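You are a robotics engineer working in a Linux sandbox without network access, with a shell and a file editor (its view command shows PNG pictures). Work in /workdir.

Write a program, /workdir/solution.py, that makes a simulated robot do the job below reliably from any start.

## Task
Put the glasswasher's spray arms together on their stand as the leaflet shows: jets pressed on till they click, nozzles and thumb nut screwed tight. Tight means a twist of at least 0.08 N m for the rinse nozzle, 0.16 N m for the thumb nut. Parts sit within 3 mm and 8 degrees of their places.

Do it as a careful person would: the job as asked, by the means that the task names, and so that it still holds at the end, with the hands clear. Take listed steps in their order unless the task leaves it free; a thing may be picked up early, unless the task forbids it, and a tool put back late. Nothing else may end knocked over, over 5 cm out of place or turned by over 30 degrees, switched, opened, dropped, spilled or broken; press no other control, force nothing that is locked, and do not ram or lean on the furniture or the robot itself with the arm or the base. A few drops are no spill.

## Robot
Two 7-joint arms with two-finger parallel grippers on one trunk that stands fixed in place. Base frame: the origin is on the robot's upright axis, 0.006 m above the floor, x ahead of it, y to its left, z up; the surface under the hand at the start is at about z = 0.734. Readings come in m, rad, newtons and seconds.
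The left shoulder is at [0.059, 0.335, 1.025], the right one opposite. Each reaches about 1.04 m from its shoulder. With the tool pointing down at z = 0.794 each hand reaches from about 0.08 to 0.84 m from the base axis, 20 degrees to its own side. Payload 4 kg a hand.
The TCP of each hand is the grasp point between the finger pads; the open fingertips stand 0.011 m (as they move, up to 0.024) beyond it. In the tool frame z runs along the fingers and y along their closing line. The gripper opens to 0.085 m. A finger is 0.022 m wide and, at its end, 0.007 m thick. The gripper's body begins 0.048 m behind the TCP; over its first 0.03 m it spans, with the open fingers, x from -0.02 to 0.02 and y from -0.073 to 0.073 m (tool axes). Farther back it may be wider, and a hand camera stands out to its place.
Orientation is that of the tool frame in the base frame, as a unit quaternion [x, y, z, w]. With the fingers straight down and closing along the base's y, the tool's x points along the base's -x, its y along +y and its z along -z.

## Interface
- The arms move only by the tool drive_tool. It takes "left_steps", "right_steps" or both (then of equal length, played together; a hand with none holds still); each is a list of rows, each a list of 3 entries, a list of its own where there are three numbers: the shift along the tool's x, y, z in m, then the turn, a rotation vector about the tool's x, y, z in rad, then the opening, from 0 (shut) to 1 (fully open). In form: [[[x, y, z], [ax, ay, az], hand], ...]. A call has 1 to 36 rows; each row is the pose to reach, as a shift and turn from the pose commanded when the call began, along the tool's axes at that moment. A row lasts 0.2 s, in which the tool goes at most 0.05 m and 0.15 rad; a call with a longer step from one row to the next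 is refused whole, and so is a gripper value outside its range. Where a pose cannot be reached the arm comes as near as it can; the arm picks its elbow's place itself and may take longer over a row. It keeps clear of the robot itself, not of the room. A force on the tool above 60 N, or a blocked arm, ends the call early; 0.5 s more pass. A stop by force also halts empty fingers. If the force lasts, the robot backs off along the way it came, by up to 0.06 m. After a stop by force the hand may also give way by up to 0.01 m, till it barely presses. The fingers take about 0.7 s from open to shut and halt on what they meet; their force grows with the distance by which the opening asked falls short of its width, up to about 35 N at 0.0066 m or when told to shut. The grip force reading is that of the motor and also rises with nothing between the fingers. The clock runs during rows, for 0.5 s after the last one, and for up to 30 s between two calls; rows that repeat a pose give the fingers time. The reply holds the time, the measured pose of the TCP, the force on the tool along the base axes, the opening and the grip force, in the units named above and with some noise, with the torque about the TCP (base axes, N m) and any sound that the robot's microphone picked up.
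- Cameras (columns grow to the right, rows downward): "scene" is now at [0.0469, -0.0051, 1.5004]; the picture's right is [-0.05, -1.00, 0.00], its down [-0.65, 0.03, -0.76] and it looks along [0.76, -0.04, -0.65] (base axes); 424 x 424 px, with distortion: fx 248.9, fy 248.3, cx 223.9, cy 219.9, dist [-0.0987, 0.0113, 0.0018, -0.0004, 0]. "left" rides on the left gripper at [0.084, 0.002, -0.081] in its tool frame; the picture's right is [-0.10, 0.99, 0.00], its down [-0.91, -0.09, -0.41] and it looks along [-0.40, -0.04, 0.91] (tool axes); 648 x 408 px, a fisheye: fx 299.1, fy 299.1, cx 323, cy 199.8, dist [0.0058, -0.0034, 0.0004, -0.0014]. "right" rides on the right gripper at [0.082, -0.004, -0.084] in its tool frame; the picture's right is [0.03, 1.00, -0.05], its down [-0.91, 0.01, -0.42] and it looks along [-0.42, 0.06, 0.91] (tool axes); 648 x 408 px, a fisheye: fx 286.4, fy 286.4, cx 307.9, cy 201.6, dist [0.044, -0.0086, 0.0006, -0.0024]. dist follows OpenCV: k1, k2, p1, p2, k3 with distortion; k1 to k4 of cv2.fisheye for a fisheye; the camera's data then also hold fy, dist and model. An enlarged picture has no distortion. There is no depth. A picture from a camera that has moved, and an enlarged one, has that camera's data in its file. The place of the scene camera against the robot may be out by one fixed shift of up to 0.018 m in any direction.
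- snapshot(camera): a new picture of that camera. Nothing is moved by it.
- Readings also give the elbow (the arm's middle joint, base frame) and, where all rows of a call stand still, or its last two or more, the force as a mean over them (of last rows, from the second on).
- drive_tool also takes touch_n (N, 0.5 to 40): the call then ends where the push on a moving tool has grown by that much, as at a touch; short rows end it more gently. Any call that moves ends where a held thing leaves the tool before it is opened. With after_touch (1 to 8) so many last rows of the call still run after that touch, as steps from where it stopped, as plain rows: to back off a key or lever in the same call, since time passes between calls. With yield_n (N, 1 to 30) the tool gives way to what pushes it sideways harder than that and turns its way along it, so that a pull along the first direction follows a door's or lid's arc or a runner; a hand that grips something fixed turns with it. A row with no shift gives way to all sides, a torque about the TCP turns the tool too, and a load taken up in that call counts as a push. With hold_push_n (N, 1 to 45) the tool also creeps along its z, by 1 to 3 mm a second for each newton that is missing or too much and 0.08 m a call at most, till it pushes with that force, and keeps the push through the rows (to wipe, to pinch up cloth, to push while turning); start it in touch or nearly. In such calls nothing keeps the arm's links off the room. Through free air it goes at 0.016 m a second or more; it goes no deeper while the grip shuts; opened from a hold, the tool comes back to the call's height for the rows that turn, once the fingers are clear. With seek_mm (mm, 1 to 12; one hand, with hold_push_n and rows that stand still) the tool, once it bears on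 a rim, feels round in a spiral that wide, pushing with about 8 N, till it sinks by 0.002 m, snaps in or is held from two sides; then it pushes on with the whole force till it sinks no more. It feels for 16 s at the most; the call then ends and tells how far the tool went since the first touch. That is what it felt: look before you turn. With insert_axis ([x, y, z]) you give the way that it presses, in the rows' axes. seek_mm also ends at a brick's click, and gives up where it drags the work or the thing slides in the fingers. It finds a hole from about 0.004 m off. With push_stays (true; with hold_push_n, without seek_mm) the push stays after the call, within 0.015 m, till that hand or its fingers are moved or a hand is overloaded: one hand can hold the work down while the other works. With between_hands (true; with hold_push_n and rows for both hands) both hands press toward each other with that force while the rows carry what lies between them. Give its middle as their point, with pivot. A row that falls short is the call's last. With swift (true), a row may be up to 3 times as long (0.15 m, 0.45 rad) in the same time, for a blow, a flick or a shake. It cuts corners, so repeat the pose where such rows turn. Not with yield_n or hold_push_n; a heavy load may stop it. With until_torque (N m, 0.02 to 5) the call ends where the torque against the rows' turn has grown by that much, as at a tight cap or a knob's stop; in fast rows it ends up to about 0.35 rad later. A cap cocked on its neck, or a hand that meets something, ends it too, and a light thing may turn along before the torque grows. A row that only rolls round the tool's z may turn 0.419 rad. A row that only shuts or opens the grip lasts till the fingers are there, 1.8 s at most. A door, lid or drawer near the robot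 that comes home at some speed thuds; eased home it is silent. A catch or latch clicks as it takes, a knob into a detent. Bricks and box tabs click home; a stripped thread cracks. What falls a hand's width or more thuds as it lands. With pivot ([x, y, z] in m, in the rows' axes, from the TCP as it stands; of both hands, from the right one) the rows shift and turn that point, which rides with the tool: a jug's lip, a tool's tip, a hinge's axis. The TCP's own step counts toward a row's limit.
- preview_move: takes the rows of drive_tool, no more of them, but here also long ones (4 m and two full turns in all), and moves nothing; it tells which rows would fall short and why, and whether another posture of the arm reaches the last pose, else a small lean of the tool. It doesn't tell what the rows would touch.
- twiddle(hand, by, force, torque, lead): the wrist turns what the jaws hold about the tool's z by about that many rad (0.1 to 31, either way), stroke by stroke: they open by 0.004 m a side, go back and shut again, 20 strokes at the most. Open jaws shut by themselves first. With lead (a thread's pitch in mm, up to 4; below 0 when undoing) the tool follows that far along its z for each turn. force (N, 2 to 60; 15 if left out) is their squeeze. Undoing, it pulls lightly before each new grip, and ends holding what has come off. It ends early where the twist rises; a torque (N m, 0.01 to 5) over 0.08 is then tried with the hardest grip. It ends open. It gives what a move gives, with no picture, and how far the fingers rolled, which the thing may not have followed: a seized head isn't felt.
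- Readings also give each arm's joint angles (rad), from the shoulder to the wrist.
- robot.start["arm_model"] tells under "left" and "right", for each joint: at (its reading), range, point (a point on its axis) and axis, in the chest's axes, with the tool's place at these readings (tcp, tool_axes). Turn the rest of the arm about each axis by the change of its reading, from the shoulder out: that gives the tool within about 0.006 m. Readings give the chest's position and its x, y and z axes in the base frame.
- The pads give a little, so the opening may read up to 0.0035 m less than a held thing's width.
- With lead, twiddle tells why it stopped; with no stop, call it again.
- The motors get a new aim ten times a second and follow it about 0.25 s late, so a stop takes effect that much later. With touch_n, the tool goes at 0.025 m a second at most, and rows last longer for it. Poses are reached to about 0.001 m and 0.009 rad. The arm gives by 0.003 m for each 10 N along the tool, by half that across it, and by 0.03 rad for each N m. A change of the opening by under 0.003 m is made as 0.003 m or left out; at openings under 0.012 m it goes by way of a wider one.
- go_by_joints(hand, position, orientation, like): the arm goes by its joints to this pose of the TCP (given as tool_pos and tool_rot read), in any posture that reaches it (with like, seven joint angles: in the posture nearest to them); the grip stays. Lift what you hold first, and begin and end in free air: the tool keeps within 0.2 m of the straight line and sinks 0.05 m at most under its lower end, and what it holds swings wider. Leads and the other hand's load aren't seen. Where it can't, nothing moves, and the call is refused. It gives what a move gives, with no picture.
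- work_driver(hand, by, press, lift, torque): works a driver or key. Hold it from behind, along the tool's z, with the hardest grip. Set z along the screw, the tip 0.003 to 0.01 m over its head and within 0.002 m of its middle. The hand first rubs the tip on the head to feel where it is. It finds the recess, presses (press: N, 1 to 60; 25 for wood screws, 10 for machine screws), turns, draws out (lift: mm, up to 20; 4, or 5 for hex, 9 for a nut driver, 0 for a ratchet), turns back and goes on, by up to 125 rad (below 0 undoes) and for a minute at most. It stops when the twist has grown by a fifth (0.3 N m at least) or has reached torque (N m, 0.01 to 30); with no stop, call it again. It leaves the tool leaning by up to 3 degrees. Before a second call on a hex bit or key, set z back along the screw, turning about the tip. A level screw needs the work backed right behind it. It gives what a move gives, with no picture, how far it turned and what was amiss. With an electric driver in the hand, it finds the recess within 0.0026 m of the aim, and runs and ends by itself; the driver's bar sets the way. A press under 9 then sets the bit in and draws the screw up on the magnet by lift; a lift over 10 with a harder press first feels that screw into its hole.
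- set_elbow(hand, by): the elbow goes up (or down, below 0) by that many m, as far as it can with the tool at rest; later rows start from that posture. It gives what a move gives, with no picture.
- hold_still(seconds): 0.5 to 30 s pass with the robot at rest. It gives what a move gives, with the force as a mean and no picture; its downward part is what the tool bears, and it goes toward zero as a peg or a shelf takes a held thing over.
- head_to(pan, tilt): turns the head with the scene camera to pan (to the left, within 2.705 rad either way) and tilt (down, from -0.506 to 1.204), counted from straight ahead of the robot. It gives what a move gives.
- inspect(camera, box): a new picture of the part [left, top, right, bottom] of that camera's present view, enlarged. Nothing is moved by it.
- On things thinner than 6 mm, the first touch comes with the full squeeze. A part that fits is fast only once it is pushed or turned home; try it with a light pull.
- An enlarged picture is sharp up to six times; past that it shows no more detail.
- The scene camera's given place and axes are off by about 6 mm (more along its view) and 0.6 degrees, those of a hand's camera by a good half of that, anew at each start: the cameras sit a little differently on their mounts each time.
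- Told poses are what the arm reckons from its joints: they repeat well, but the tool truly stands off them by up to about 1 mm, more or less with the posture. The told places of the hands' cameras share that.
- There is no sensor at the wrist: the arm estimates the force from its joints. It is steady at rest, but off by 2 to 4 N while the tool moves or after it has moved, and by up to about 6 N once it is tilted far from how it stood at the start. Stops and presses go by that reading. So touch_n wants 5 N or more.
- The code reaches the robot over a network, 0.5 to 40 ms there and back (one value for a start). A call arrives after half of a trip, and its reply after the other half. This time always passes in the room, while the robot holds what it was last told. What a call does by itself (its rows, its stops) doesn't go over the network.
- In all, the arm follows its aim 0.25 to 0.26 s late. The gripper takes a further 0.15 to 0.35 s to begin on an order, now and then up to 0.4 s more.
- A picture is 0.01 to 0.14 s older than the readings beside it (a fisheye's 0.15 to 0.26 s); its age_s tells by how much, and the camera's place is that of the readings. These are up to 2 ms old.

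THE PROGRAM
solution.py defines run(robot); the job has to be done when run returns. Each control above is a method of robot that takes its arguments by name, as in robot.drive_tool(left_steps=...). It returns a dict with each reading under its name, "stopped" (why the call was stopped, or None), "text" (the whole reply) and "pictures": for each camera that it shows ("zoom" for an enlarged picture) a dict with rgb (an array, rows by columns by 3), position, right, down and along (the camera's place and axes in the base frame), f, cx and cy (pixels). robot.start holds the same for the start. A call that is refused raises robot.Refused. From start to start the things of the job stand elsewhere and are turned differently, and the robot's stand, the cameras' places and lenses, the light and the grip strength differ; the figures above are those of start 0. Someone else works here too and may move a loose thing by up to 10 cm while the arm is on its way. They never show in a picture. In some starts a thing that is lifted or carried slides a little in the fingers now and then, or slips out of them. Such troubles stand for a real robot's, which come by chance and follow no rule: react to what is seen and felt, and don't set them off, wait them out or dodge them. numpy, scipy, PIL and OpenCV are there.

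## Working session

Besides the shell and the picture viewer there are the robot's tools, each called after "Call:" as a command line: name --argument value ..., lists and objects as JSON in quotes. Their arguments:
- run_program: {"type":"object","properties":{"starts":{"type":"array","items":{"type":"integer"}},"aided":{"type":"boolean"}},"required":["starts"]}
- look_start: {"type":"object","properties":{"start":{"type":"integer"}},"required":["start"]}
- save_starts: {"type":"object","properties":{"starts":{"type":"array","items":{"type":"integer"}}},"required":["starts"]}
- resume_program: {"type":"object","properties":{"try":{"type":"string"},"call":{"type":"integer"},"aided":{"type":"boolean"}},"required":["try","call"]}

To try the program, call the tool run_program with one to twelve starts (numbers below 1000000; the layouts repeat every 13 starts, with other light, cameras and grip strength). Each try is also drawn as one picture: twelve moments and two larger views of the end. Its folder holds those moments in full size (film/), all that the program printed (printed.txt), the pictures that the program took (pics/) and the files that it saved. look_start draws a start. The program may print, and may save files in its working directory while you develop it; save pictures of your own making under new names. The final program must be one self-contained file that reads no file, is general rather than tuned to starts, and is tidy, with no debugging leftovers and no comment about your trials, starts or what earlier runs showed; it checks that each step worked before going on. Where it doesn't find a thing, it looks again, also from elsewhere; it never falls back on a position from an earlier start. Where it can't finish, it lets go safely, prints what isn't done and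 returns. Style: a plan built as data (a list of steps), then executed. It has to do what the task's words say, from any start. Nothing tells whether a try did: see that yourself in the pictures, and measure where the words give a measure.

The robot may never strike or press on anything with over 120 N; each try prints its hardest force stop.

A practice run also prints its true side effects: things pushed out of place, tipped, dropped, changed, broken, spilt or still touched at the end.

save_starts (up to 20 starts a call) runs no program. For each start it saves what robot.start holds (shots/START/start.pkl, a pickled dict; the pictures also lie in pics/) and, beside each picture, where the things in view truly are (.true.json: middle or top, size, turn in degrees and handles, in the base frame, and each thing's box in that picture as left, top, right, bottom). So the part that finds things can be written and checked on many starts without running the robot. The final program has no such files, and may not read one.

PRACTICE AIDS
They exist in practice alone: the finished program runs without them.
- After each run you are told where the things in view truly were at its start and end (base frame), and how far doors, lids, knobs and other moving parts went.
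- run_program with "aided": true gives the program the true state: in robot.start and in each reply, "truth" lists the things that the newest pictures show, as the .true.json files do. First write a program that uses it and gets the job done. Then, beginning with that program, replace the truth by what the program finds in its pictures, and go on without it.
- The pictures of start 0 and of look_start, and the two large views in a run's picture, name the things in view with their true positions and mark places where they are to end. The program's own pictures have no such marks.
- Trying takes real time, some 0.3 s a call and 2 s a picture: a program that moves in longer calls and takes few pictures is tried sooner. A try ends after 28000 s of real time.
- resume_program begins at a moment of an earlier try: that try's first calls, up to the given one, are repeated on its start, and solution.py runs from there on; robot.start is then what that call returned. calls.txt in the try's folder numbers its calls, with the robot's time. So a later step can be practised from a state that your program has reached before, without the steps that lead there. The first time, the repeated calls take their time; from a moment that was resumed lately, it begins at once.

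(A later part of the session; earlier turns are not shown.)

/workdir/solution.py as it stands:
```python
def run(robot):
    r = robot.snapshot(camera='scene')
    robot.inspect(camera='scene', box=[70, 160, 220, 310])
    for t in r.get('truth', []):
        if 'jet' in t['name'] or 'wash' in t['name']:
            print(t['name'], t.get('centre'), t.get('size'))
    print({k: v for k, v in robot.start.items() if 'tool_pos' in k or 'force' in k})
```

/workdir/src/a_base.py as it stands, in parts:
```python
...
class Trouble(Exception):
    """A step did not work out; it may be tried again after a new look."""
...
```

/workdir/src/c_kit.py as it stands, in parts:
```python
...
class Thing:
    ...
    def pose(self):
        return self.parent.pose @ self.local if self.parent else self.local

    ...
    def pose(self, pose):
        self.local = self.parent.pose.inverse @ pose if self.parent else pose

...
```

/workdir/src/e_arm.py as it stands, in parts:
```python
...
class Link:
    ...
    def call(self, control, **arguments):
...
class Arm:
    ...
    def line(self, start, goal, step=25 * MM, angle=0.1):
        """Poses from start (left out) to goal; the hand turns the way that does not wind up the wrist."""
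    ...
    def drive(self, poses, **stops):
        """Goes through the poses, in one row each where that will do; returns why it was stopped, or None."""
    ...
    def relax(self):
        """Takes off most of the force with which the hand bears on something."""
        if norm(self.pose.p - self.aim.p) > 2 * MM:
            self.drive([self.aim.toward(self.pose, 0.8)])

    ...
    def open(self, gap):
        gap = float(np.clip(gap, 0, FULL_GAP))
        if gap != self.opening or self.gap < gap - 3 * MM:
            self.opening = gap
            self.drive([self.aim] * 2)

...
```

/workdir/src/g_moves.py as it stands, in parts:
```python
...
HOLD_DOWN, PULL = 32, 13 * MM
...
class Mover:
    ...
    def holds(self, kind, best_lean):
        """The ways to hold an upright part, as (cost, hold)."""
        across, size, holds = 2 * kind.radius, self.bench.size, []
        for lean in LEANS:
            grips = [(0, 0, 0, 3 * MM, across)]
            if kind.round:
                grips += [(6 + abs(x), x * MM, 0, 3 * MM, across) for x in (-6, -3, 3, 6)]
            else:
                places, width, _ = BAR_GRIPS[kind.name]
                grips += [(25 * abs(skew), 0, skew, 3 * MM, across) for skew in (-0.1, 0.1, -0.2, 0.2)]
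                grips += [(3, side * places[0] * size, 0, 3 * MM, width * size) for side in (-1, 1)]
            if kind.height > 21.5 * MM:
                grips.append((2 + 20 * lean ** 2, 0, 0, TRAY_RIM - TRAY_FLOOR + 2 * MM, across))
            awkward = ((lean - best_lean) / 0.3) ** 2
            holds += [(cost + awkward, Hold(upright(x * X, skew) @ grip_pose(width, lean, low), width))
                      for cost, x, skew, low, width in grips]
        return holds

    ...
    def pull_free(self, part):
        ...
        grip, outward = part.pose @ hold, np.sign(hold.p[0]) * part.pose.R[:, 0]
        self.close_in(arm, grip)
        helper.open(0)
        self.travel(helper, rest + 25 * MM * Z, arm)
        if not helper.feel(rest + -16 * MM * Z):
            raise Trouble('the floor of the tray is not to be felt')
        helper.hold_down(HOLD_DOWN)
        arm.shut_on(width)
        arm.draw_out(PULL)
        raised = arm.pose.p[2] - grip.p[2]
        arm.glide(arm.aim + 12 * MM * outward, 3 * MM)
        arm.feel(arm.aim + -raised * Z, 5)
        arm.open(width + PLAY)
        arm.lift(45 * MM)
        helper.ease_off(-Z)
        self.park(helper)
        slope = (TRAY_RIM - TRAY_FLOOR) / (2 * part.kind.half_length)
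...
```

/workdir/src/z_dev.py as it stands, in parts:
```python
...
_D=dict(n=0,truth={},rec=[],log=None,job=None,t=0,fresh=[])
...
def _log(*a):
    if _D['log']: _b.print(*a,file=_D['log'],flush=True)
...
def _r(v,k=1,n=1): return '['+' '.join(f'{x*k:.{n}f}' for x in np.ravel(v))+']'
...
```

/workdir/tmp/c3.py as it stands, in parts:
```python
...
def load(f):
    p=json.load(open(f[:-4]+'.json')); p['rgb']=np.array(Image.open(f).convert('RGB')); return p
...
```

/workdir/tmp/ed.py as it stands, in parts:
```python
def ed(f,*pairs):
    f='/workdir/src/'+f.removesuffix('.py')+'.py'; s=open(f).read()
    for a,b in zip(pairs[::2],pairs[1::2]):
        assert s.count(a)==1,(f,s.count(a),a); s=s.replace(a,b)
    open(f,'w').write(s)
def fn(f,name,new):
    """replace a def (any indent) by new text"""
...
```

```bash
cd /workdir && cat src/z_dev.py build.py tmp/ed.py src/i_plan.py
```

```text
# ================= development harness =================
import builtins as _b, pickle as _pk, time as _tm, traceback as _tb, sys as _sys, base64 as _b64, zlib as _zl
np.set_printoptions(precision=4,suppress=True,linewidth=200)
_D=dict(n=0,truth={},rec=[],log=None,job=None,t=0,fresh=[])
_NAMES={'stand':'spindle stand','bush':'bearing bush','sleeve':'spacer sleeve','nut':'thumb nut','jet':'wash jet','nozzle':'rinse nozzle','wash arm':'wash arm','rinse arm':'rinse arm'}
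def _log(*a):
    if _D['log']: _b.print(*a,file=_D['log'],flush=True)
def print(*a):
    _log('!!',*a); _b.print(*a)
def _r(v,k=1,n=1): return '['+' '.join(f'{x*k:.{n}f}' for x in np.ravel(v))+']'
class _Rec:
    def __init__(s,robot): s._r=robot; s.start=robot.start; s.Refused=robot.Refused; s._keep('start',{},robot.start)
    def _keep(s,name,kw,r):
        e={k:v for k,v in r.items() if k not in('pictures','text')}
        e['pictures']={c:{k:(v if k!='rgb' else None) for k,v in p.items()} for c,p in (r.get('pictures') or {}).items()}
        _D['rec'].append((name,kw,e))
        if r.get('truth'): _D['fresh']=r['truth']
    def __getattr__(s,name):
        def f(**kw):
            _D['n']+=1
            try: r=getattr(s._r,name)(**kw)
            except s.Refused as e:
                _log(f' #{_D["n"]} {name} REFUSED {e}'); _D['rec'].append((name,kw,str(e))); raise
            s._keep(name,kw,r)
            if 't' in r:
                _D['t']=r['t']; h=kw.get('hand') or ('left' if 'left_steps' in kw else 'right')
                opt={k:v for k,v in kw.items() if k not in('left_steps','right_steps','hand','position','orientation','like','insert_axis')}
                ex={k:r[k] for k in('heard','fingers rolled','strokes') if r.get(k) is not None}
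                q=r[h+'_joint angles']
                _log(f' #{_D["n"]} {name[:5]} {h[0]} n={len(kw.get(h+"_steps",[]))} t={r["t"]:.0f} p={_r(r[h+"_tool_pos"],1000)} F={_r(r[h+"_contact_force"],1,0)} gap={r[h+"_finger_gap"]*1000:.1f} q3={q[2]:.2f} q4={q[3]:.2f} q7={q[6]:.1f} ey={r[h+"_elbow"][1]:.2f}',opt or '',ex or '',str(r['stopped'] or '')[:90])
            else: _log(f' #{_D["n"]} {name}',kw.get('box',''))
            return r
        return f
def _vs(thing):
    c=[t for t in _D['fresh'] if t['name']==_NAMES[thing.kind.name]]
    if not c: return ''
    h={'wash arm':27/24,'rinse arm':22/20}.get(thing.kind.name,1)*thing.kind.height
    m=thing.pose@(h/2*Z); t=min(c,key=lambda t:norm(np.array(t['centre'])-m))
    y='' if thing.kind.round else f' yaw {np.degrees(wrap(thing.pose.yaw-np.radians(t["yaw"]),np.pi)):.1f}'
    return f'{thing.kind.name} err{_r(m-t["centre"],1000)}{y} tilt {np.degrees(np.arccos(min(1,thing.pose.R[2,2]))):.1f}/{t["tilt"]}'
def _gs(g):
    if not g.arm: return 'none'
    a,b=g.start@g.hold.pose,g.goal@g.hold.pose; L=lambda p:math.asin(p.R[2,0])
    return f'{g.cost:.1f} {g.arm.side} lean {L(a):.2f}->{L(b):.2f} at {_r(g.hold.pose.p,1000,0)} twist {g.arm.twist(a):.2f}->{g.arm.twist(b):.2f} stretch {g.arm.stretch(a):.3f}->{g.arm.stretch(b):.3f} tilt {g.part.tilt:.1f}->{math.acos(min(1,g.goal.R[2,2])):.1f}'
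def _after(cls,name,fn):
    old=getattr(cls,name)
    def new(self,*a,**k):
        r=old(self,*a,**k); _log('   ',name,fn(self,r,*a)); return r
    setattr(cls,name,new)
_search=search
def search(*a,**k):
    r=_search(*a,**k); who=_sys._getframe(1).f_code.co_name
    if who not in('candidates','<listcomp>','<genexpr>'): _log('      search',who,_r([s for s,_ in r],1,2))
    return r
_after(Bench,'candidates',lambda s,r,v,core,shape,col,*a:f'{col} r={norm(core.edges[:,0,:2]).max()*1000:.0f} '+' '.join(f'{x:.2f}' for x,_ in r))
_rs=Bench.resting
def _rs2(s,v,k,p,t):
    r=_rs(s,v,k,p,t); _D.setdefault('rs',[]).append(f'{k.name[:3]}{t:.1f}:{r[0]:.2f}'.replace('0.','.')); return r
Bench.resting=_rs2
_after(Bench,'identify',lambda s,r,*a:f'{r[0]:.2f} {_vs(r[1]) or r[1].kind.name} {_r(r[1].middle,1000,0)} | '+' '.join(_D.pop('rs')))
_after(Bench,'make_out_arm',lambda s,r,*a:f'{r[0]:.2f} {_vs(r[1]) or r[1].kind.name} tilt {r[1].tilt:.2f}')
_after(Bench,'check_loose',lambda s,r,p,*a:_vs(p))
_held=Bench.check_held
def _ch(s,p,v,*a):
    l=p.local; r=_held(s,p,v,*a); d=l.inverse@p.local
    _log('    check_held',f'{match([v],p.kind.shape,p.pose):.2f} d{_r(d@(p.kind.height/2*Z)-p.kind.height/2*Z,1000)} r{_r(np.degrees(turn_vector(d.R)))}',_vs(p)); return r
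Bench.check_held=_ch
_after(Bench,'track',lambda s,r,*a:f'{_r(s.stand.pose.p,1000)} {np.degrees(s.stand.pose.yaw):.1f} '+'; '.join((f'rel {np.degrees(wrap(t.local.yaw,np.pi)):.1f} ' if t.parent else '')+_vs(t) for t in s.fitted.values() if not t.kind.round))
_after(Bench,'find_stand',lambda s,r,*a:r and _vs(s.stand))
_after(Bench,'sight',lambda s,r,t,p,*a:f'{_r(r,1000)} moved {_r(r-p,1000)}')
_after(Bench,'heights_on',lambda s,r,seat,*a:_r(r,1000)+(_vs(s.fitted[seat.name]) if seat.name in s.fitted else ''))
_after(Mover,'calibrate',lambda s,r,arm,name,*a:f'{arm.side} {name} {_r(arm.mount.R@arm.mount_error.p,1000)} {_r(np.degrees(turn_vector(arm.mount_error.R)),1,2)} size {s.bench.size*1000:.4f} table {s.bench.table:.4f}')
_after(Mover,'choose_grasp',lambda s,r,*a:_gs(r))
_after(Job,'outline_tray',lambda s,r,arm,i:f'{_r(s.bench.trays[i].mean(0),1000,0)} {_r(norm(np.diff(s.bench.trays[i],axis=0))[:2],1000,0)}')
_after(Mover,'choose_stance',lambda s,r,*a:f'{r[0].side} lean {math.acos(min(1,-r[1].R[2,2])):.2f} swing {r[2]:.1f}')
def _py(thing):
    c=[t for t in _D['fresh'] if t['name']==_NAMES[thing.kind.name]]
    return c and (lambda t:f"{_r(t['centre'],1000)} yaw {t['yaw']} tilt {t['tilt']}")(min(c,key=lambda t:norm(np.array(t['centre'])-thing.middle)))
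_after(Job,'stroke',lambda s,r,arm,p,*a:f'{_py(p)} | {_py(p.parent)} q3 {arm.reading("joint angles")[2]:.2f}')
def _tw(s,r,arm,p,axis,*a):
    a,b=[e for _,_,e in _D['rec'][-3:-1]]; d=lambda k:np.array(a[arm.side+k])-b[arm.side+k]
    return f'{r:.2f} dT {d("_ft_torque")[2]:.2f} dF {np.cross(d("_contact_force"),axis-s.bench.stand.pose.p)[2]:.2f} grip {a[arm.side+"_gripper_force"]} {_py(p)} | {_py(p.parent)}'
_after(Job,'try_twist',_tw)
_after(Job,'offer',lambda s,r,arm,seat,yaw,aside:f'{seat.name} aside {_r(aside,1000)} depth {(r[1]-arm.held.pose.p[2])*1000:.1f} foot {arm.held.pose.p[2]*1000:.1f} lag {arm.lag*1000:.1f} {_py(arm.held)}')
def _hf(s,r,way):
    a,b=[np.array(e[s.side+'_tool_pos']) for _,_,e in _D['rec'][-3:-1]]; return f'{r} {(b-a)@way*1000:.1f} {_py(s.held)}'
_after(Arm,'held_from',_hf)
_after(Arm,'unwind',lambda s,r:s.angles)
_after(Job,'press',lambda s,r,arm,*a:f'{r} {_py(s.bench.stand)}')
_after(Mover,'choose_pair',lambda s,r,*a:[(x.side,_r(p.p,1000,0),round(math.asin(p.R[2,0]),2)) for x,p in r])
_after(Mover,'pull_free',lambda s,r,p:_vs(p))
def _state(job):
    b=job.bench; P=lambda p:p and (p.p,p.R)
    names={id(t):n for n,t in b.fitted.items()}
    return dict(arms=[(P(a.mount_error),a.calibrated,a.opening,a.parked,a.rest,a.joint_points,a.joint_axes,P(a.rest_pose),P(a.mount)) for a in job.arms],ahead=job.ahead,
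        bench=(b.table,b.size,b.measured,b.trays,None),loose=[(t.kind.name,P(t.pose)) for t in b.loose],
        fitted=[(n,t.kind.name,P(t.local),names.get(id(t.parent)),t.fast) for n,t in b.fitted.items()])
def _restore(job,s):
    b=job.bench; Q=lambda p:p and Pose(*p); job.ahead=s['ahead']
    for a,v in zip(job.arms,s['arms']):
        a.mount_error,a.calibrated,a.opening,a.parked,a.rest,a.joint_points,a.joint_axes,a.rest_pose,a.mount=Q(v[0]),*v[1:7],Q(v[7]),Q(v[8])
    b.table,b.size,b.measured,b.trays,p=s['bench']; b.kit=make_kit(b.size)
    if b.trays: job.mark_area(b.trays)
    b.loose=[Thing(b.kit[k],Q(p)) for k,p in s['loose']]
    seats={x.name:x for st in PLAN for x in st.arguments if isinstance(x,Seat)}
    for n,k,p,par,*fast in s['fitted']:
        t=b.fitted[n]=Thing(b.kit[k],Q(p)); t.parent=b.fitted.get(par); t.seat=seats.get(n); t.fast=fast[0]; t.seated=True
_carry=carry_out
def carry_out(job,step):
    i=(PLAN+[WITHDRAW]).index(step)
    if _RESUME and i<_RESUME[0]: return True
    if _RESUME and i==_RESUME[0]: _restore(job,_pk.loads(_zl.decompress(_b64.b64decode(_RESUME[1]))))
    if _STOP is not None and i>=_STOP: raise KeyboardInterrupt
    _D['job']=job; _D.setdefault('states',{})[i]=(_D['n'],_state(job))
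    _log(f'== {i} {step.words}  (call {_D["n"]}, t {_D["t"]:.0f}, cpu {_tm.process_time():.0f}, wall {_tm.time()-_D["t0"]:.0f})')
    return _carry(job,step)
_run=run
def run(robot,save=True):
    _D['log']=_D['log'] or open('log.txt','w'); _D['t0']=_tm.time()
    try: _run(_Rec(robot))
    except KeyboardInterrupt: pass
    except Exception: _log(_tb.format_exc()[-700:]); _b.print('CRASH')
    _log(f'== end (call {_D["n"]}, t {_D["t"]:.0f}, cpu {_tm.process_time():.0f}, wall {_tm.time()-_D["t0"]:.0f})')
    if save: _pk.dump(dict(rec=_D['rec'],states=_D.get('states'),resume=_RESUME),open('rec.pkl','wb'))
#!/usr/bin/env python3
"""build.py [final] [stop=N] [resume=RUN:STEP] [extra=file]"""
import glob,sys,pickle,base64,zlib
a=dict(x.split('=') if '=' in x else (x,1) for x in sys.argv[1:])
s=''.join(open(f).read() for f in sorted(glob.glob('/workdir/src/[a-y]_*.py')))
if 'final' not in a:
    res=None
    if 'resume' in a:
        run,step=a['resume'].split(':'); d=glob.glob(f'/workdir/runs/{run}*')[0]; D=pickle.load(open(d+'/rec.pkl','rb')); n,st=D['states'][int(step)]; tot=int(open(d+'/calls.txt').read().strip().split('\n')[-1].split()[0])
        res=(int(step),base64.b64encode(zlib.compress(pickle.dumps(st))).decode()); print('resume',d.split('/')[-1],'call',n+tot-(len(D['rec'])-1))
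    s+=open('/workdir/src/z_dev.py').read()+f"_STOP={a.get('stop')}\n_RESUME={res!r}\n"
    if 'extra' in a: s+=open(a['extra']).read()
open('/workdir/solution.py','w').write(s); compile(s,'solution.py','exec'); print(len(s.split('\n')),'lines')
def ed(f,*pairs):
    f='/workdir/src/'+f.removesuffix('.py')+'.py'; s=open(f).read()
    for a,b in zip(pairs[::2],pairs[1::2]):
        assert s.count(a)==1,(f,s.count(a),a); s=s.replace(a,b)
    open(f,'w').write(s)
def fn(f,name,new):
    """replace a def (any indent) by new text"""
    import re
    f='/workdir/src/'+f.removesuffix('.py')+'.py'; L=open(f).read().split('\n')
    i=[k for k,l in enumerate(L) if re.match(r'\s*def '+name+r'\(',l)]; assert len(i)==1,(name,i); i=i[0]
    ind=len(L[i])-len(L[i].lstrip()); j=i+1
    while j<len(L) and (not L[j].strip() or len(L[j])-len(L[j].lstrip())>ind): j+=1
    while not L[j-1].strip(): j-=1
    L[i:j]=new.strip('\n').split('\n') if new.strip() else []
    if not new.strip():
        while i<len(L) and not L[i].strip() and not L[i-1].strip() and (ind or not L[i-2].strip()): del L[i]
    open(f,'w').write('\n'.join(L))
# ---------------------------------------------------------------- the plan

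Seat = namedtuple('Seat', 'name kind on x z tip engaged yaw thread pitch torque', defaults=(0.0,) * 4)
Step = namedtuple('Step', 'words action arguments', defaults=((),))

LOWER_BUSH = Seat('lower bush', 'bush', 'stand', 0, 20, SPINDLE_TIP, 40)
WASH_ARM = Seat('wash arm', 'wash arm', 'stand', 0, 34, SPINDLE_TIP, 40)
JETS = [Seat(f'jet {i + 1}', 'jet', 'wash arm', x, PEG_FOOT, PEG_TIP, 3.5) for i, x in enumerate(PEGS)]
SLEEVE = Seat('sleeve', 'sleeve', 'stand', 0, 58, SPINDLE_TIP, 40)
RINSE_ARM = Seat('rinse arm', 'rinse arm', 'stand', 0, 88, SPINDLE_TIP, 25, math.pi / 2)
NOZZLES = [Seat(f'nozzle {i + 1}', 'nozzle', 'rinse arm', x, STUD_FOOT, STUD_TIP, -2, thread=3, pitch=1.0, torque=0.08)
           for i, x in enumerate(STUDS)]
UPPER_BUSH = Seat('upper bush', 'bush', 'stand', 0, 108, SPINDLE_TIP, 20)
NUT = Seat('thumb nut', 'nut', 'stand', 0, 124, SPINDLE_TIP, -2, thread=8, pitch=1.25, torque=0.16)

PLAN = [
    Step('find the trays', Job.find_trays),
    Step('calibrate the hand cameras', Job.calibrate_cameras),
    Step('find the parts', Job.survey_trays),
    Step('find the stand', Job.find_stand),
    *[Step(f'put on the {seat.name}', Job.put_on, (seat,)) for seat in (LOWER_BUSH, WASH_ARM)],
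    *[Step(f'click on {seat.name}', Job.click_on, (seat,)) for seat in JETS],
    *[Step(f'put on the {seat.name}', Job.put_on, (seat,)) for seat in (SLEEVE, RINSE_ARM)],
    *[Step(f'put on {seat.name}', Job.put_on, (seat,)) for seat in NOZZLES],
    *[Step(f'screw {seat.name} tight', Job.screw_tight, (seat,)) for seat in NOZZLES],
    *[Step(f'put on the {seat.name}', Job.put_on, (seat,)) for seat in (UPPER_BUSH, NUT)],
    Step('screw the thumb nut tight', Job.screw_tight, (NUT,)),
    Step('set the arms as the leaflet shows', Job.true_up),
]
WITHDRAW = Step('take the hands clear', Job.withdraw)
ATTEMPTS = 7


def carry_out(job, step):
    """Does one step, with a fresh start after each trouble; tells whether it got done."""
    for attempt in range(ATTEMPTS):
        try:
            if attempt and step is not WITHDRAW:
                job.recover()
            step.action(job, *step.arguments)
            return True
        except Trouble as trouble:
            print(f'{step.words}: {trouble}')
    return False


def run(robot):
    job = Job(robot)
    left = list(itertools.dropwhile(lambda step: carry_out(job, step), PLAN))
    left += [] if carry_out(job, WITHDRAW) else [WITHDRAW]
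    print('Not done: ' + '; '.join(step.words for step in left) if left else 'The spray arms are assembled.')
```

```bash
cd /workdir && grep -n "draw_out" src/*.py && python3 - <<'E'
exec(open('tmp/ed.py').read())
fn('e_arm','draw_out','''
    def draw_out(self, stretch, helper):
        """Pulls steadily up on what the fingers grip, with the aim that far over the tool, till it gives.

        The pull is eased as soon as it raises the helping hand, which holds the rest down.
        """
        gap, level = self.gap, helper.pose.p[2]
        for _ in range(120):
            eased = np.clip(stretch - 2 * (helper.pose.p[2] - level), stretch / 2, stretch)
            self.drive(self.line(self.aim, self.aim + (eased + self.lag) * Z, 2 * MM))
            self.drive([self.aim] * 12)
            if self.gap < gap / 2:
                raise Trouble('the fingers have slipped off')
            if self.lag > -3 * MM:
                return
        self.relax()
        raise Trouble('a steady pull does not free the part')
''')
s=open('src/g_moves.py').read()
if 'arm.draw_out(PULL)' in s:
    ed('g_moves','arm.draw_out(PULL)','arm.draw_out(PULL, helper)',
"""                grips += [(3, side * places[0] * size, 0, 3 * MM, width * size) for side in (-1, 1)]
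""","""                grips += [(cost, side * places[0] * size, 0, low, width * size)
                          for side in (-1, 1) for cost, low in ((3, 3 * MM), (12, kind.height / 3))]
""")
E
python3 tmp/r4.py | grep -v "^   "
cat > tmp/pull.py <<'E'
_drv=Arm.drive
def _drv2(s,poses,**k):
    r=_drv(s,poses,**k)
    if _sys._getframe(1).f_code.co_name=='draw_out' and len(poses)==12:
        h=_sys._getframe(1).f_locals['helper']; _D['k']=_D.get('k',0)+1
        if _D['k']%4==1: s.link.call('snapshot',camera='scene')
        T=[(t['name'],t['centre'][2],t['tilt']) for t in _D['fresh'] if t['name']=='wash arm' or (t['name']=='parts tray' and t['centre'][1]>0)]
        _log('   PULL',f'z {s.pose.p[2]*1000:.1f} lag {s.lag*1000:.1f} helper {_r(h.pose.p,1000)} F {_r(h.load[0],1,0)}',T if _D['k']%4==1 else '')
    return r
Arm.drive=_drv2
E
./build.py stop=6 extra=tmp/pull.py
```

```text
src/e_arm.py:261:    def draw_out(self, stretch):
src/g_moves.py:340:        arm.draw_out(PULL)
059_start85 mid [665.5 301.  768.5] yaw 11 pitch 0.03 roll -0.51 False none
059_start85 mid [665.5 301.  768.5] yaw 11 pitch 0.03 roll -0.51 False none
059_start86 mid [ 797.1 -204.7  773.3] yaw 167 pitch 0.04 roll -0.39 False 13.2 right lean 0.66 at [-38.   0.  10.] w 26 twist -0.43 stretch 0.496
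059_start86 mid [ 797.1 -204.7  773.3] yaw 167 pitch 0.04 roll -0.39 False 12.1 right lean 0.54 at [-39.   0.   9.] w 26 twist -0.43 stretch 0.524
2495 lines
```

```bash
cd /workdir && python3 tmp/r5.py | grep -E "^OK|w 29" | tail -14; head -c 300 solution.py; tail -5 solution.py
```

```text
left lean 0.54 x 51 w 29 strain inf stretch 0.463 jut 0.084 fing 4.3 wrist 70 rise 0.0
left lean 0.54 x 51 w 29 strain inf stretch 0.463 jut 0.086 fing 9.2 wrist 75 rise 0.0
left lean 0.66 x -42 w 29 strain inf stretch 0.339 jut 0.036 fing 1.4 wrist 57 rise 10.0
left lean 0.66 x -42 w 29 strain inf stretch 0.339 jut 0.039 fing 6.3 wrist 62 rise 3.5
left lean 0.66 x 52 w 29 strain inf stretch 0.433 jut 0.063 fing 4.3 wrist 60 rise 1.8
left lean 0.66 x 52 w 29 strain inf stretch 0.432 jut 0.066 fing 9.1 wrist 65 rise 0.0
left lean 0.80 x -41 w 29 strain 3.6 stretch 0.312 jut 0.011 fing 1.4 wrist 44 rise 10.0
left lean 0.80 x -41 w 29 strain 3.8 stretch 0.311 jut 0.014 fing 6.2 wrist 48 rise 5.2
left lean 0.80 x 53 w 29 strain inf stretch 0.404 jut 0.038 fing 4.2 wrist 46 rise 4.5
left lean 0.80 x 53 w 29 strain inf stretch 0.403 jut 0.040 fing 9.1 wrist 51 rise 0.0
left lean 0.92 x -41 w 29 strain inf stretch 0.297 jut 0.000 fing 1.3 wrist 32 rise 10.0
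left lean 0.92 x -41 w 29 strain inf stretch 0.295 jut 0.000 fing 6.2 wrist 36 rise 5.9
left lean 0.92 x 54 w 29 strain 0.5 stretch 0.386 jut 0.022 fing 4.1 wrist 34 rise 4.5
left lean 0.92 x 54 w 29 strain 0.7 stretch 0.385 jut 0.024 fing 9.0 wrist 39 rise 0.1
"""Puts a glasswasher's spray arms together on their stand."""
import copy
import itertools
import math
from collections import namedtuple

import cv2
import numpy as np
from scipy.optimize import least_squares
from scipy.spatial.transform import Rotation

MM = 0.001
X, Y, Z = np.eye(3)
ORIGIN = np.        if _D['k']%4==1: s.link.call('snapshot',camera='scene')
        T=[(t['name'],t['centre'][2],t['tilt']) for t in _D['fresh'] if t['name']=='wash arm' or (t['name']=='parts tray' and t['centre'][1]>0)]
        _log('   PULL',f'z {s.pose.p[2]*1000:.1f} lag {s.lag*1000:.1f} helper {_r(h.pose.p,1000)} F {_r(h.load[0],1,0)}',T if _D['k']%4==1 else '')
    return r
Arm.drive=_drv2
```

Call:
run_program --starts '[85,72,59,46,7]' --aided true

```text
start 85: the program ran to its end; ended at 579 s after 313 calls; force stops 0; side effects: none; picture: runs/064_start85/film.png
truly, at the start (base frame, m): spindle stand middle [0.725, -0.052, 0.813], turned -127.0 degrees; bearing bush middle [0.593, -0.318, 0.752], turned 69.0 degrees; wash arm middle [0.654, 0.292, 0.759], turned 14.0 degrees; spacer sleeve middle [0.749, -0.329, 0.761], turned 24.0 degrees; rinse arm middle [0.706, -0.442, 0.756], turned -170.0 degrees; bearing bush middle [0.613, -0.408, 0.752], turned 134.0 degrees; wash jet middle [0.751, 0.182, 0.754], turned -77.0 degrees; wash jet middle [0.637, 0.196, 0.754], turned 175.0 degrees; wash jet middle [0.67, 0.144, 0.754], turned -168.0 degrees; wash jet middle [0.752, 0.136, 0.754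], turned 82.0 degrees; rinse nozzle middle [0.657, -0.314, 0.756], turned -36.0 degrees; rinse nozzle middle [0.673, -0.393, 0.756], turned -6.0 degrees; thumb nut middle [0.755, -0.387, 0.755], turned -107.0 degrees; parts tray middle [0.684, 0.206, 0.748], turned -71.0 degrees; parts tray middle [0.711, -0.389, 0.748], turned -87.0 degrees
truly, at the end (base frame, m): spindle stand middle [0.725, -0.052, 0.813], turned -127.0 degrees; bearing bush middle [0.726, -0.052, 0.77], turned 77.0 degrees; wash arm middle [0.725, -0.052, 0.792], turned 52.0 degrees; spacer sleeve middle [0.749, -0.329, 0.761], turned 24.0 degrees; rinse arm middle [0.706, -0.442, 0.756], turned -170.0 degrees; bearing bush middle [0.613, -0.408, 0.752], turned 134.0 degrees; wash jet middle [0.764, 0.188, 0.754], turned -77.0 degrees; wash jet middle [0.65, 0.201, 0.754], turned 175.0 degrees; wash jet middle [0.683, 0.149, 0.754], turned -167.0 degrees; wash jet middle [0.765, 0.142, 0.754], turned 82.0 degrees; rinse nozzle middle [0.657, -0.314, 0.756], turned -36.0 degrees; rinse nozzle middle [0.673, -0.393, 0.756], turned -6.0 degrees; thumb nut middle [0.755, -0.387, 0.755], turned -107.0 degrees; parts tray middle [0.696, 0.211, 0.748], turned -71.0 degrees; parts tray middle [0.711, -0.389, 0.748], turned -87.0 degrees; glasswasher arm set leaflet middle [1.008, -0.246, 0.873], turned -89.0 degrees

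start 72: the program ran to its end; ended at 709 s after 400 calls; force stops 0; side effects: none; picture: runs/064_start72/film.png
truly, at the start (base frame, m): spindle stand middle [0.725, -0.052, 0.813], turned -127.0 degrees; bearing bush middle [0.593, -0.318, 0.752], turned 69.0 degrees; wash arm middle [0.654, 0.292, 0.759], turned 14.0 degrees; spacer sleeve middle [0.749, -0.329, 0.761], turned 24.0 degrees; rinse arm middle [0.706, -0.442, 0.756], turned -170.0 degrees; bearing bush middle [0.613, -0.408, 0.752], turned 134.0 degrees; wash jet middle [0.751, 0.182, 0.754], turned -77.0 degrees; wash jet middle [0.637, 0.196, 0.754], turned 175.0 degrees; wash jet middle [0.67, 0.144, 0.754], turned -168.0 degrees; wash jet middle [0.752, 0.136, 0.754], turned 82.0 degrees; rinse nozzle middle [0.657, -0.314, 0.756], turned -36.0 degrees; rinse nozzle middle [0.673, -0.393, 0.756], turned -6.0 degrees; thumb nut middle [0.755, -0.387, 0.755], turned -107.0 degrees; parts tray middle [0.711, -0.389, 0.748], turned -87.0 degrees; parts tray middle [0.684, 0.206, 0.748], turned -71.0 degrees
truly, at the end (base frame, m): spindle stand middle [0.725, -0.052, 0.813], turned -127.0 degrees; bearing bush middle [0.725, -0.052, 0.77], turned 75.0 degrees; wash arm middle [0.725, -0.052, 0.792], turned 46.0 degrees; spacer sleeve middle [0.749, -0.329, 0.761], turned 24.0 degrees; rinse arm middle [0.706, -0.442, 0.756], turned -170.0 degrees; bearing bush middle [0.613, -0.408, 0.752], turned 134.0 degrees; wash jet middle [0.739, 0.176, 0.754], turned -104.0 degrees; wash jet middle [0.638, 0.193, 0.754], turned 176.0 degrees; wash jet middle [0.678, 0.126, 0.754], turned -144.0 degrees; wash jet middle [0.751, 0.134, 0.754], turned 83.0 degrees; rinse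 nozzle middle [0.657, -0.314, 0.756], turned -36.0 degrees; rinse nozzle middle [0.673, -0.393, 0.756], turned -6.0 degrees; thumb nut middle [0.755, -0.387, 0.755], turned -107.0 degrees; parts tray middle [0.681, 0.204, 0.748], turned -70.0 degrees; glasswasher arm set leaflet middle [1.008, -0.246, 0.873], turned -89.0 degrees; parts tray middle [0.711, -0.389, 0.748], turned -87.0 degrees

start 59: the program ran to its end; ended at 538 s after 290 calls; force stops 0; side effects: none; picture: runs/064_start59/film.png
truly, at the start (base frame, m): spindle stand middle [0.725, -0.052, 0.813], turned -127.0 degrees; bearing bush middle [0.593, -0.318, 0.752], turned 69.0 degrees; wash arm middle [0.654, 0.292, 0.759], turned 14.0 degrees; spacer sleeve middle [0.749, -0.329, 0.761], turned 24.0 degrees; rinse arm middle [0.706, -0.442, 0.756], turned -170.0 degrees; bearing bush middle [0.613, -0.408, 0.752], turned 134.0 degrees; wash jet middle [0.751, 0.182, 0.754], turned -77.0 degrees; wash jet middle [0.637, 0.196, 0.754], turned 175.0 degrees; wash jet middle [0.67, 0.144, 0.754], turned -168.0 degrees; wash jet middle [0.752, 0.136, 0.754], turned 82.0 degrees; rinse nozzle middle [0.657, -0.314, 0.756], turned -36.0 degrees; rinse nozzle middle [0.673, -0.393, 0.756], turned -6.0 degrees; thumb nut middle [0.755, -0.387, 0.755], turned -107.0 degrees; parts tray middle [0.684, 0.206, 0.748], turned -71.0 degrees; parts tray middle [0.711, -0.389, 0.748], turned -87.0 degrees
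truly, at the end (base frame, m): spindle stand middle [0.725, -0.052, 0.813], turned -127.0 degrees; bearing bush middle [0.725, -0.052, 0.77], turned 77.0 degrees; wash arm middle [0.725, -0.052, 0.792], turned 52.0 degrees; spacer sleeve middle [0.749, -0.329, 0.761], turned 24.0 degrees; rinse arm middle [0.706, -0.442, 0.756], turned -170.0 degrees; bearing bush middle [0.613, -0.408, 0.752], turned 134.0 degrees; wash jet middle [0.754, 0.189, 0.754], turned -76.0 degrees; wash jet middle [0.64, 0.201, 0.754], turned 177.0 degrees; wash jet middle [0.674, 0.149, 0.754], turned -166.0 degrees; wash jet middle [0.756, 0.144, 0.754], turned 84.0 degrees; rinse nozzle middle [0.657, -0.314, 0.756], turned -36.0 degrees; rinse nozzle middle [0.673, -0.393, 0.756], turned -6.0 degrees; thumb nut middle [0.755, -0.387, 0.755], turned -107.0 degrees; parts tray middle [0.686, 0.211, 0.748], turned -69.0 degrees; parts tray middle [0.711, -0.389, 0.748], turned -87.0 degrees; glasswasher arm set leaflet middle [1.008, -0.246, 0.873], turned -89.0 degrees

start 46: the program ran to its end; ended at 524 s after 289 calls; force stops 0; side effects: none; picture: runs/064_start46/film.png
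truly, at the start (base frame, m): spindle stand middle [0.725, -0.052, 0.813], turned -127.0 degrees; bearing bush middle [0.593, -0.318, 0.752], turned 69.0 degrees; wash arm middle [0.654, 0.292, 0.759], turned 14.0 degrees; spacer sleeve middle [0.749, -0.329, 0.761], turned 24.0 degrees; rinse arm middle [0.706, -0.442, 0.756], turned -170.0 degrees; bearing bush middle [0.613, -0.408, 0.752], turned 134.0 degrees; wash jet middle [0.751, 0.182, 0.754], turned -77.0 degrees; wash jet middle [0.637, 0.196, 0.754], turned 175.0 degrees; wash jet middle [0.67, 0.144, 0.754], turned -168.0 degrees; wash jet middle [0.752, 0.136, 0.754], turned 82.0 degrees; rinse nozzle middle [0.657, -0.314, 0.756], turned -36.0 degrees; rinse nozzle middle [0.673, -0.393, 0.756], turned -6.0 degrees; thumb nut middle [0.755, -0.387, 0.755], turned -107.0 degrees; parts tray middle [0.711, -0.389, 0.748], turned -87.0 degrees; parts tray middle [0.684, 0.206, 0.748], turned -71.0 degrees
truly, at the end (base frame, m): spindle stand middle [0.725, -0.052, 0.813], turned -127.0 degrees; bearing bush middle [0.726, -0.052, 0.77], turned 76.0 degrees; wash arm middle [0.726, -0.052, 0.792], turned 53.0 degrees; spacer sleeve middle [0.749, -0.329, 0.761], turned 24.0 degrees; rinse arm middle [0.706, -0.442, 0.756], turned -170.0 degrees; bearing bush middle [0.613, -0.408, 0.752], turned 134.0 degrees; wash jet middle [0.756, 0.188, 0.754], turned -76.0 degrees; wash jet middle [0.642, 0.199, 0.754], turned 177.0 degrees; wash jet middle [0.676, 0.148, 0.754], turned -166.0 degrees; wash jet middle [0.758, 0.143, 0.754], turned 84.0 degrees; rinse nozzle middle [0.657, -0.314, 0.756], turned -36.0 degrees; rinse nozzle middle [0.673, -0.393, 0.756], turned -6.0 degrees; thumb nut middle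 [0.755, -0.387, 0.755], turned -107.0 degrees; parts tray middle [0.688, 0.21, 0.748], turned -69.0 degrees; parts tray middle [0.711, -0.389, 0.748], turned -87.0 degrees; glasswasher arm set leaflet middle [1.008, -0.246, 0.873], turned -89.0 degrees

start 7: the program ran to its end; ended at 674 s after 380 calls; force stops 0; side effects: none; picture: runs/064_start7/film.png
truly, at the start (base frame, m): spindle stand middle [0.725, -0.052, 0.813], turned -127.0 degrees; bearing bush middle [0.593, -0.318, 0.752], turned 69.0 degrees; wash arm middle [0.654, 0.292, 0.759], turned 14.0 degrees; spacer sleeve middle [0.749, -0.329, 0.761], turned 24.0 degrees; rinse arm middle [0.706, -0.442, 0.756], turned -170.0 degrees; bearing bush middle [0.613, -0.408, 0.752], turned 134.0 degrees; wash jet middle [0.751, 0.182, 0.754], turned -77.0 degrees; wash jet middle [0.637, 0.196, 0.754], turned 175.0 degrees; wash jet middle [0.67, 0.144, 0.754], turned -168.0 degrees; wash jet middle [0.752, 0.136, 0.754], turned 82.0 degrees; rinse nozzle middle [0.657, -0.314, 0.756], turned -36.0 degrees; rinse nozzle middle [0.673, -0.393, 0.756], turned -6.0 degrees; thumb nut middle [0.755, -0.387, 0.755], turned -107.0 degrees; parts tray middle [0.711, -0.389, 0.748], turned -87.0 degrees; parts tray middle [0.684, 0.206, 0.748], turned -71.0 degrees
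truly, at the end (base frame, m): spindle stand middle [0.725, -0.052, 0.813], turned -127.0 degrees; bearing bush middle [0.725, -0.052, 0.77], turned 77.0 degrees; wash arm middle [0.726, -0.052, 0.792], turned 52.0 degrees; spacer sleeve middle [0.749, -0.329, 0.761], turned 24.0 degrees; rinse arm middle [0.706, -0.442, 0.756], turned -170.0 degrees; bearing bush middle [0.613, -0.408, 0.752], turned 134.0 degrees; wash jet middle [0.752, 0.18, 0.754], turned -78.0 degrees; wash jet middle [0.64, 0.213, 0.754], turned -158.0 degrees; wash jet middle [0.67, 0.142, 0.754], turned -168.0 degrees; wash jet middle [0.751, 0.135, 0.754], turned 83.0 degrees; rinse nozzle middle [0.657, -0.314, 0.756], turned -36.0 degrees; rinse nozzle middle [0.673, -0.393, 0.756], turned -6.0 degrees; thumb nut middle [0.755, -0.387, 0.755], turned -107.0 degrees; parts tray middle [0.681, 0.205, 0.748], turned -70.0 degrees; parts tray middle [0.711, -0.389, 0.748], turned -87.0 degrees; glasswasher arm set leaflet middle [1.008, -0.246, 0.873], turned -89.0 degrees
```

```bash
cd /workdir; for s in 85 72 7 46; do echo "== $s"; grep choose_pair runs/064_start$s/log.txt; grep -c PULL runs/064_start$s/log.txt; grep PULL runs/064_start$s/log.txt | awk 'NR<=3 || NR%8==1' | cut -c9-150;  grep PULL runs/064_start$s/log.txt | tail -2 | cut -c9-150; done
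```

```text
== 85
    choose_pair [('left', '[761 318 772]', 0.54), ('right', '[721 196 772]', 0.8)]
    choose_pair [('left', '[773 321 782]', 0.46), ('right', '[730 197 772]', 0.8)]
36
z 784.3 lag -2.0 helper [720.6 195.0 775.0] F [-2 -1 8] [('wash arm', 0.769, 1), ('parts tray', 0.754, 2)]
z 783.4 lag -12.6 helper [730.0 197.3 768.7] F [-15 -11 32] 
z 783.7 lag -12.7 helper [730.0 197.4 768.7] F [-15 -11 32] 
z 785.0 lag -12.9 helper [730.0 197.4 768.7] F [-15 -10 32] [('wash arm', 0.761, 1), ('parts tray', 0.748, 0)]
z 787.0 lag -12.8 helper [730.1 197.5 768.7] F [-15 -10 31] [('wash arm', 0.763, 0), ('parts tray', 0.748, 0)]
z 788.7 lag -12.8 helper [730.2 197.6 768.7] F [-15 -10 31] [('wash arm', 0.764, 0), ('parts tray', 0.748, 0)]
z 790.2 lag -13.0 helper [730.2 197.6 768.7] F [-15 -10 32] [('wash arm', 0.766, 0), ('parts tray', 0.748, 0)]
z 790.6 lag -12.8 helper [730.3 197.7 768.7] F [-15 -10 32] 
z 807.1 lag 3.5 helper [733.5 201.3 768.4] F [-9 -4 31] 
== 72
    choose_pair [('left', '[763 319 773]', 0.42), ('right', '[721 197 773]', 0.8)]
87
z 781.5 lag -5.7 helper [721.1 195.8 772.6] F [-3 -2 7] [('wash arm', 0.766, 0), ('parts tray', 0.752, 2)]
z 782.2 lag -5.8 helper [721.2 195.7 772.9] F [-3 -2 7] 
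z 782.8 lag -5.9 helper [721.5 195.5 773.2] F [-3 -2 7] 
z 785.7 lag -5.4 helper [721.8 195.3 774.5] F [-3 -3 10] [('wash arm', 0.771, 0), ('parts tray', 0.754, 3)]
z 788.3 lag -6.5 helper [722.0 195.0 775.4] F [-3 -3 11] [('wash arm', 0.773, 0), ('parts tray', 0.755, 3)]
z 789.1 lag -6.4 helper [722.0 195.0 775.4] F [-4 -4 11] [('wash arm', 0.774, 1), ('parts tray', 0.755, 3)]
z 789.5 lag -6.4 helper [722.0 195.1 775.3] F [-4 -3 11] [('wash arm', 0.774, 1), ('parts tray', 0.755, 3)]
z 790.4 lag -6.2 helper [722.0 195.1 775.4] F [-4 -3 11] [('wash arm', 0.775, 1), ('parts tray', 0.755, 3)]
z 793.5 lag -6.0 helper [722.0 195.2 776.5] F [-4 -4 12] [('wash arm', 0.778, 1), ('parts tray', 0.756, 4)]
z 793.7 lag -6.4 helper [722.0 195.2 776.2] F [-4 -4 12] [('wash arm', 0.779, 1), ('parts tray', 0.756, 4)]
z 793.8 lag -6.5 helper [722.1 195.3 775.8] F [-4 -3 12] [('wash arm', 0.779, 1), ('parts tray', 0.756, 3)]
z 794.4 lag -6.4 helper [722.1 195.3 775.8] F [-4 -3 11] [('wash arm', 0.779, 1), ('parts tray', 0.756, 3)]
z 794.8 lag -6.5 helper [722.1 195.3 775.6] F [-4 -3 11] [('wash arm', 0.78, 1), ('parts tray', 0.755, 3)]
z 799.5 lag -4.1 helper [721.5 195.0 772.1] F [-2 -1 6] 
z 806.4 lag -0.1 helper [721.0 195.1 769.0] F [-2 -2 5] 
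== 7
    choose_pair [('left', '[763 318 773]', 0.42), ('right', '[721 196 773]', 0.8)]
72
z 782.2 lag -5.1 helper [719.4 195.2 772.7] F [-4 -5 4] [('wash arm', 0.767, 1), ('parts tray', 0.752, 2)]
z 783.7 lag -5.0 helper [719.7 195.1 773.4] F [-4 -5 5] 
z 785.0 lag -5.2 helper [719.7 195.3 774.0] F [-5 -6 5] 
z 791.4 lag -5.6 helper [720.1 195.0 776.8] F [-5 -7 8] [('wash arm', 0.776, 0), ('parts tray', 0.757, 4)]
z 793.9 lag -6.4 helper [720.4 194.5 777.3] F [-6 -7 9] [('wash arm', 0.779, 0), ('parts tray', 0.758, 5)]
z 796.3 lag -6.2 helper [720.7 194.1 778.2] F [-6 -8 10] [('wash arm', 0.781, 0), ('parts tray', 0.759, 5)]
z 797.8 lag -5.6 helper [720.7 194.2 778.3] F [-6 -8 10] [('wash arm', 0.782, 0), ('parts tray', 0.759, 5)]
z 798.9 lag -6.5 helper [720.8 194.5 778.7] F [-5 -8 10] [('wash arm', 0.784, 0), ('parts tray', 0.759, 5)]
z 799.2 lag -6.4 helper [720.9 194.5 778.4] F [-5 -8 10] [('wash arm', 0.784, 0), ('parts tray', 0.759, 5)]
z 799.4 lag -6.4 helper [721.2 194.6 778.0] F [-5 -8 10] [('wash arm', 0.784, 0), ('parts tray', 0.758, 5)]
z 801.6 lag -6.5 helper [721.1 194.7 778.6] F [-5 -8 10] [('wash arm', 0.786, 0), ('parts tray', 0.759, 5)]
z 801.8 lag -6.4 helper [721.2 194.7 778.3] F [-4 -8 10] 
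z 808.5 lag 0.2 helper [719.7 194.3 768.5] F [-2 -5 3] 
== 46
    choose_pair [('left', '[762 319 772]', 0.42), ('right', '[720 197 772]', 0.8)]
38
z 775.3 lag -12.6 helper [719.5 196.7 766.0] F [-16 -13 33] [('wash arm', 0.759, 0), ('parts tray', 0.748, 0)]
z 775.7 lag -12.6 helper [719.5 196.7 766.0] F [-16 -13 33] 
z 776.1 lag -12.6 helper [719.5 196.7 766.0] F [-17 -14 34] 
z 778.7 lag -12.6 helper [719.6 196.8 766.0] F [-16 -13 33] [('wash arm', 0.761, 0), ('parts tray', 0.748, 0)]
z 780.9 lag -12.7 helper [719.5 196.9 766.1] F [-16 -13 33] [('wash arm', 0.763, 1), ('parts tray', 0.748, 0)]
z 782.6 lag -12.6 helper [719.7 196.9 766.1] F [-16 -13 33] [('wash arm', 0.764, 1), ('parts tray', 0.748, 0)]
z 784.3 lag -12.6 helper [719.8 197.0 766.1] F [-16 -13 33] [('wash arm', 0.766, 1), ('parts tray', 0.748, 0)]
z 785.2 lag -12.6 helper [719.9 197.0 766.1] F [-16 -13 33] [('wash arm', 0.767, 1), ('parts tray', 0.748, 0)]
z 801.0 lag 3.0 helper [723.4 201.3 765.9] F [-7 -4 30] 
```

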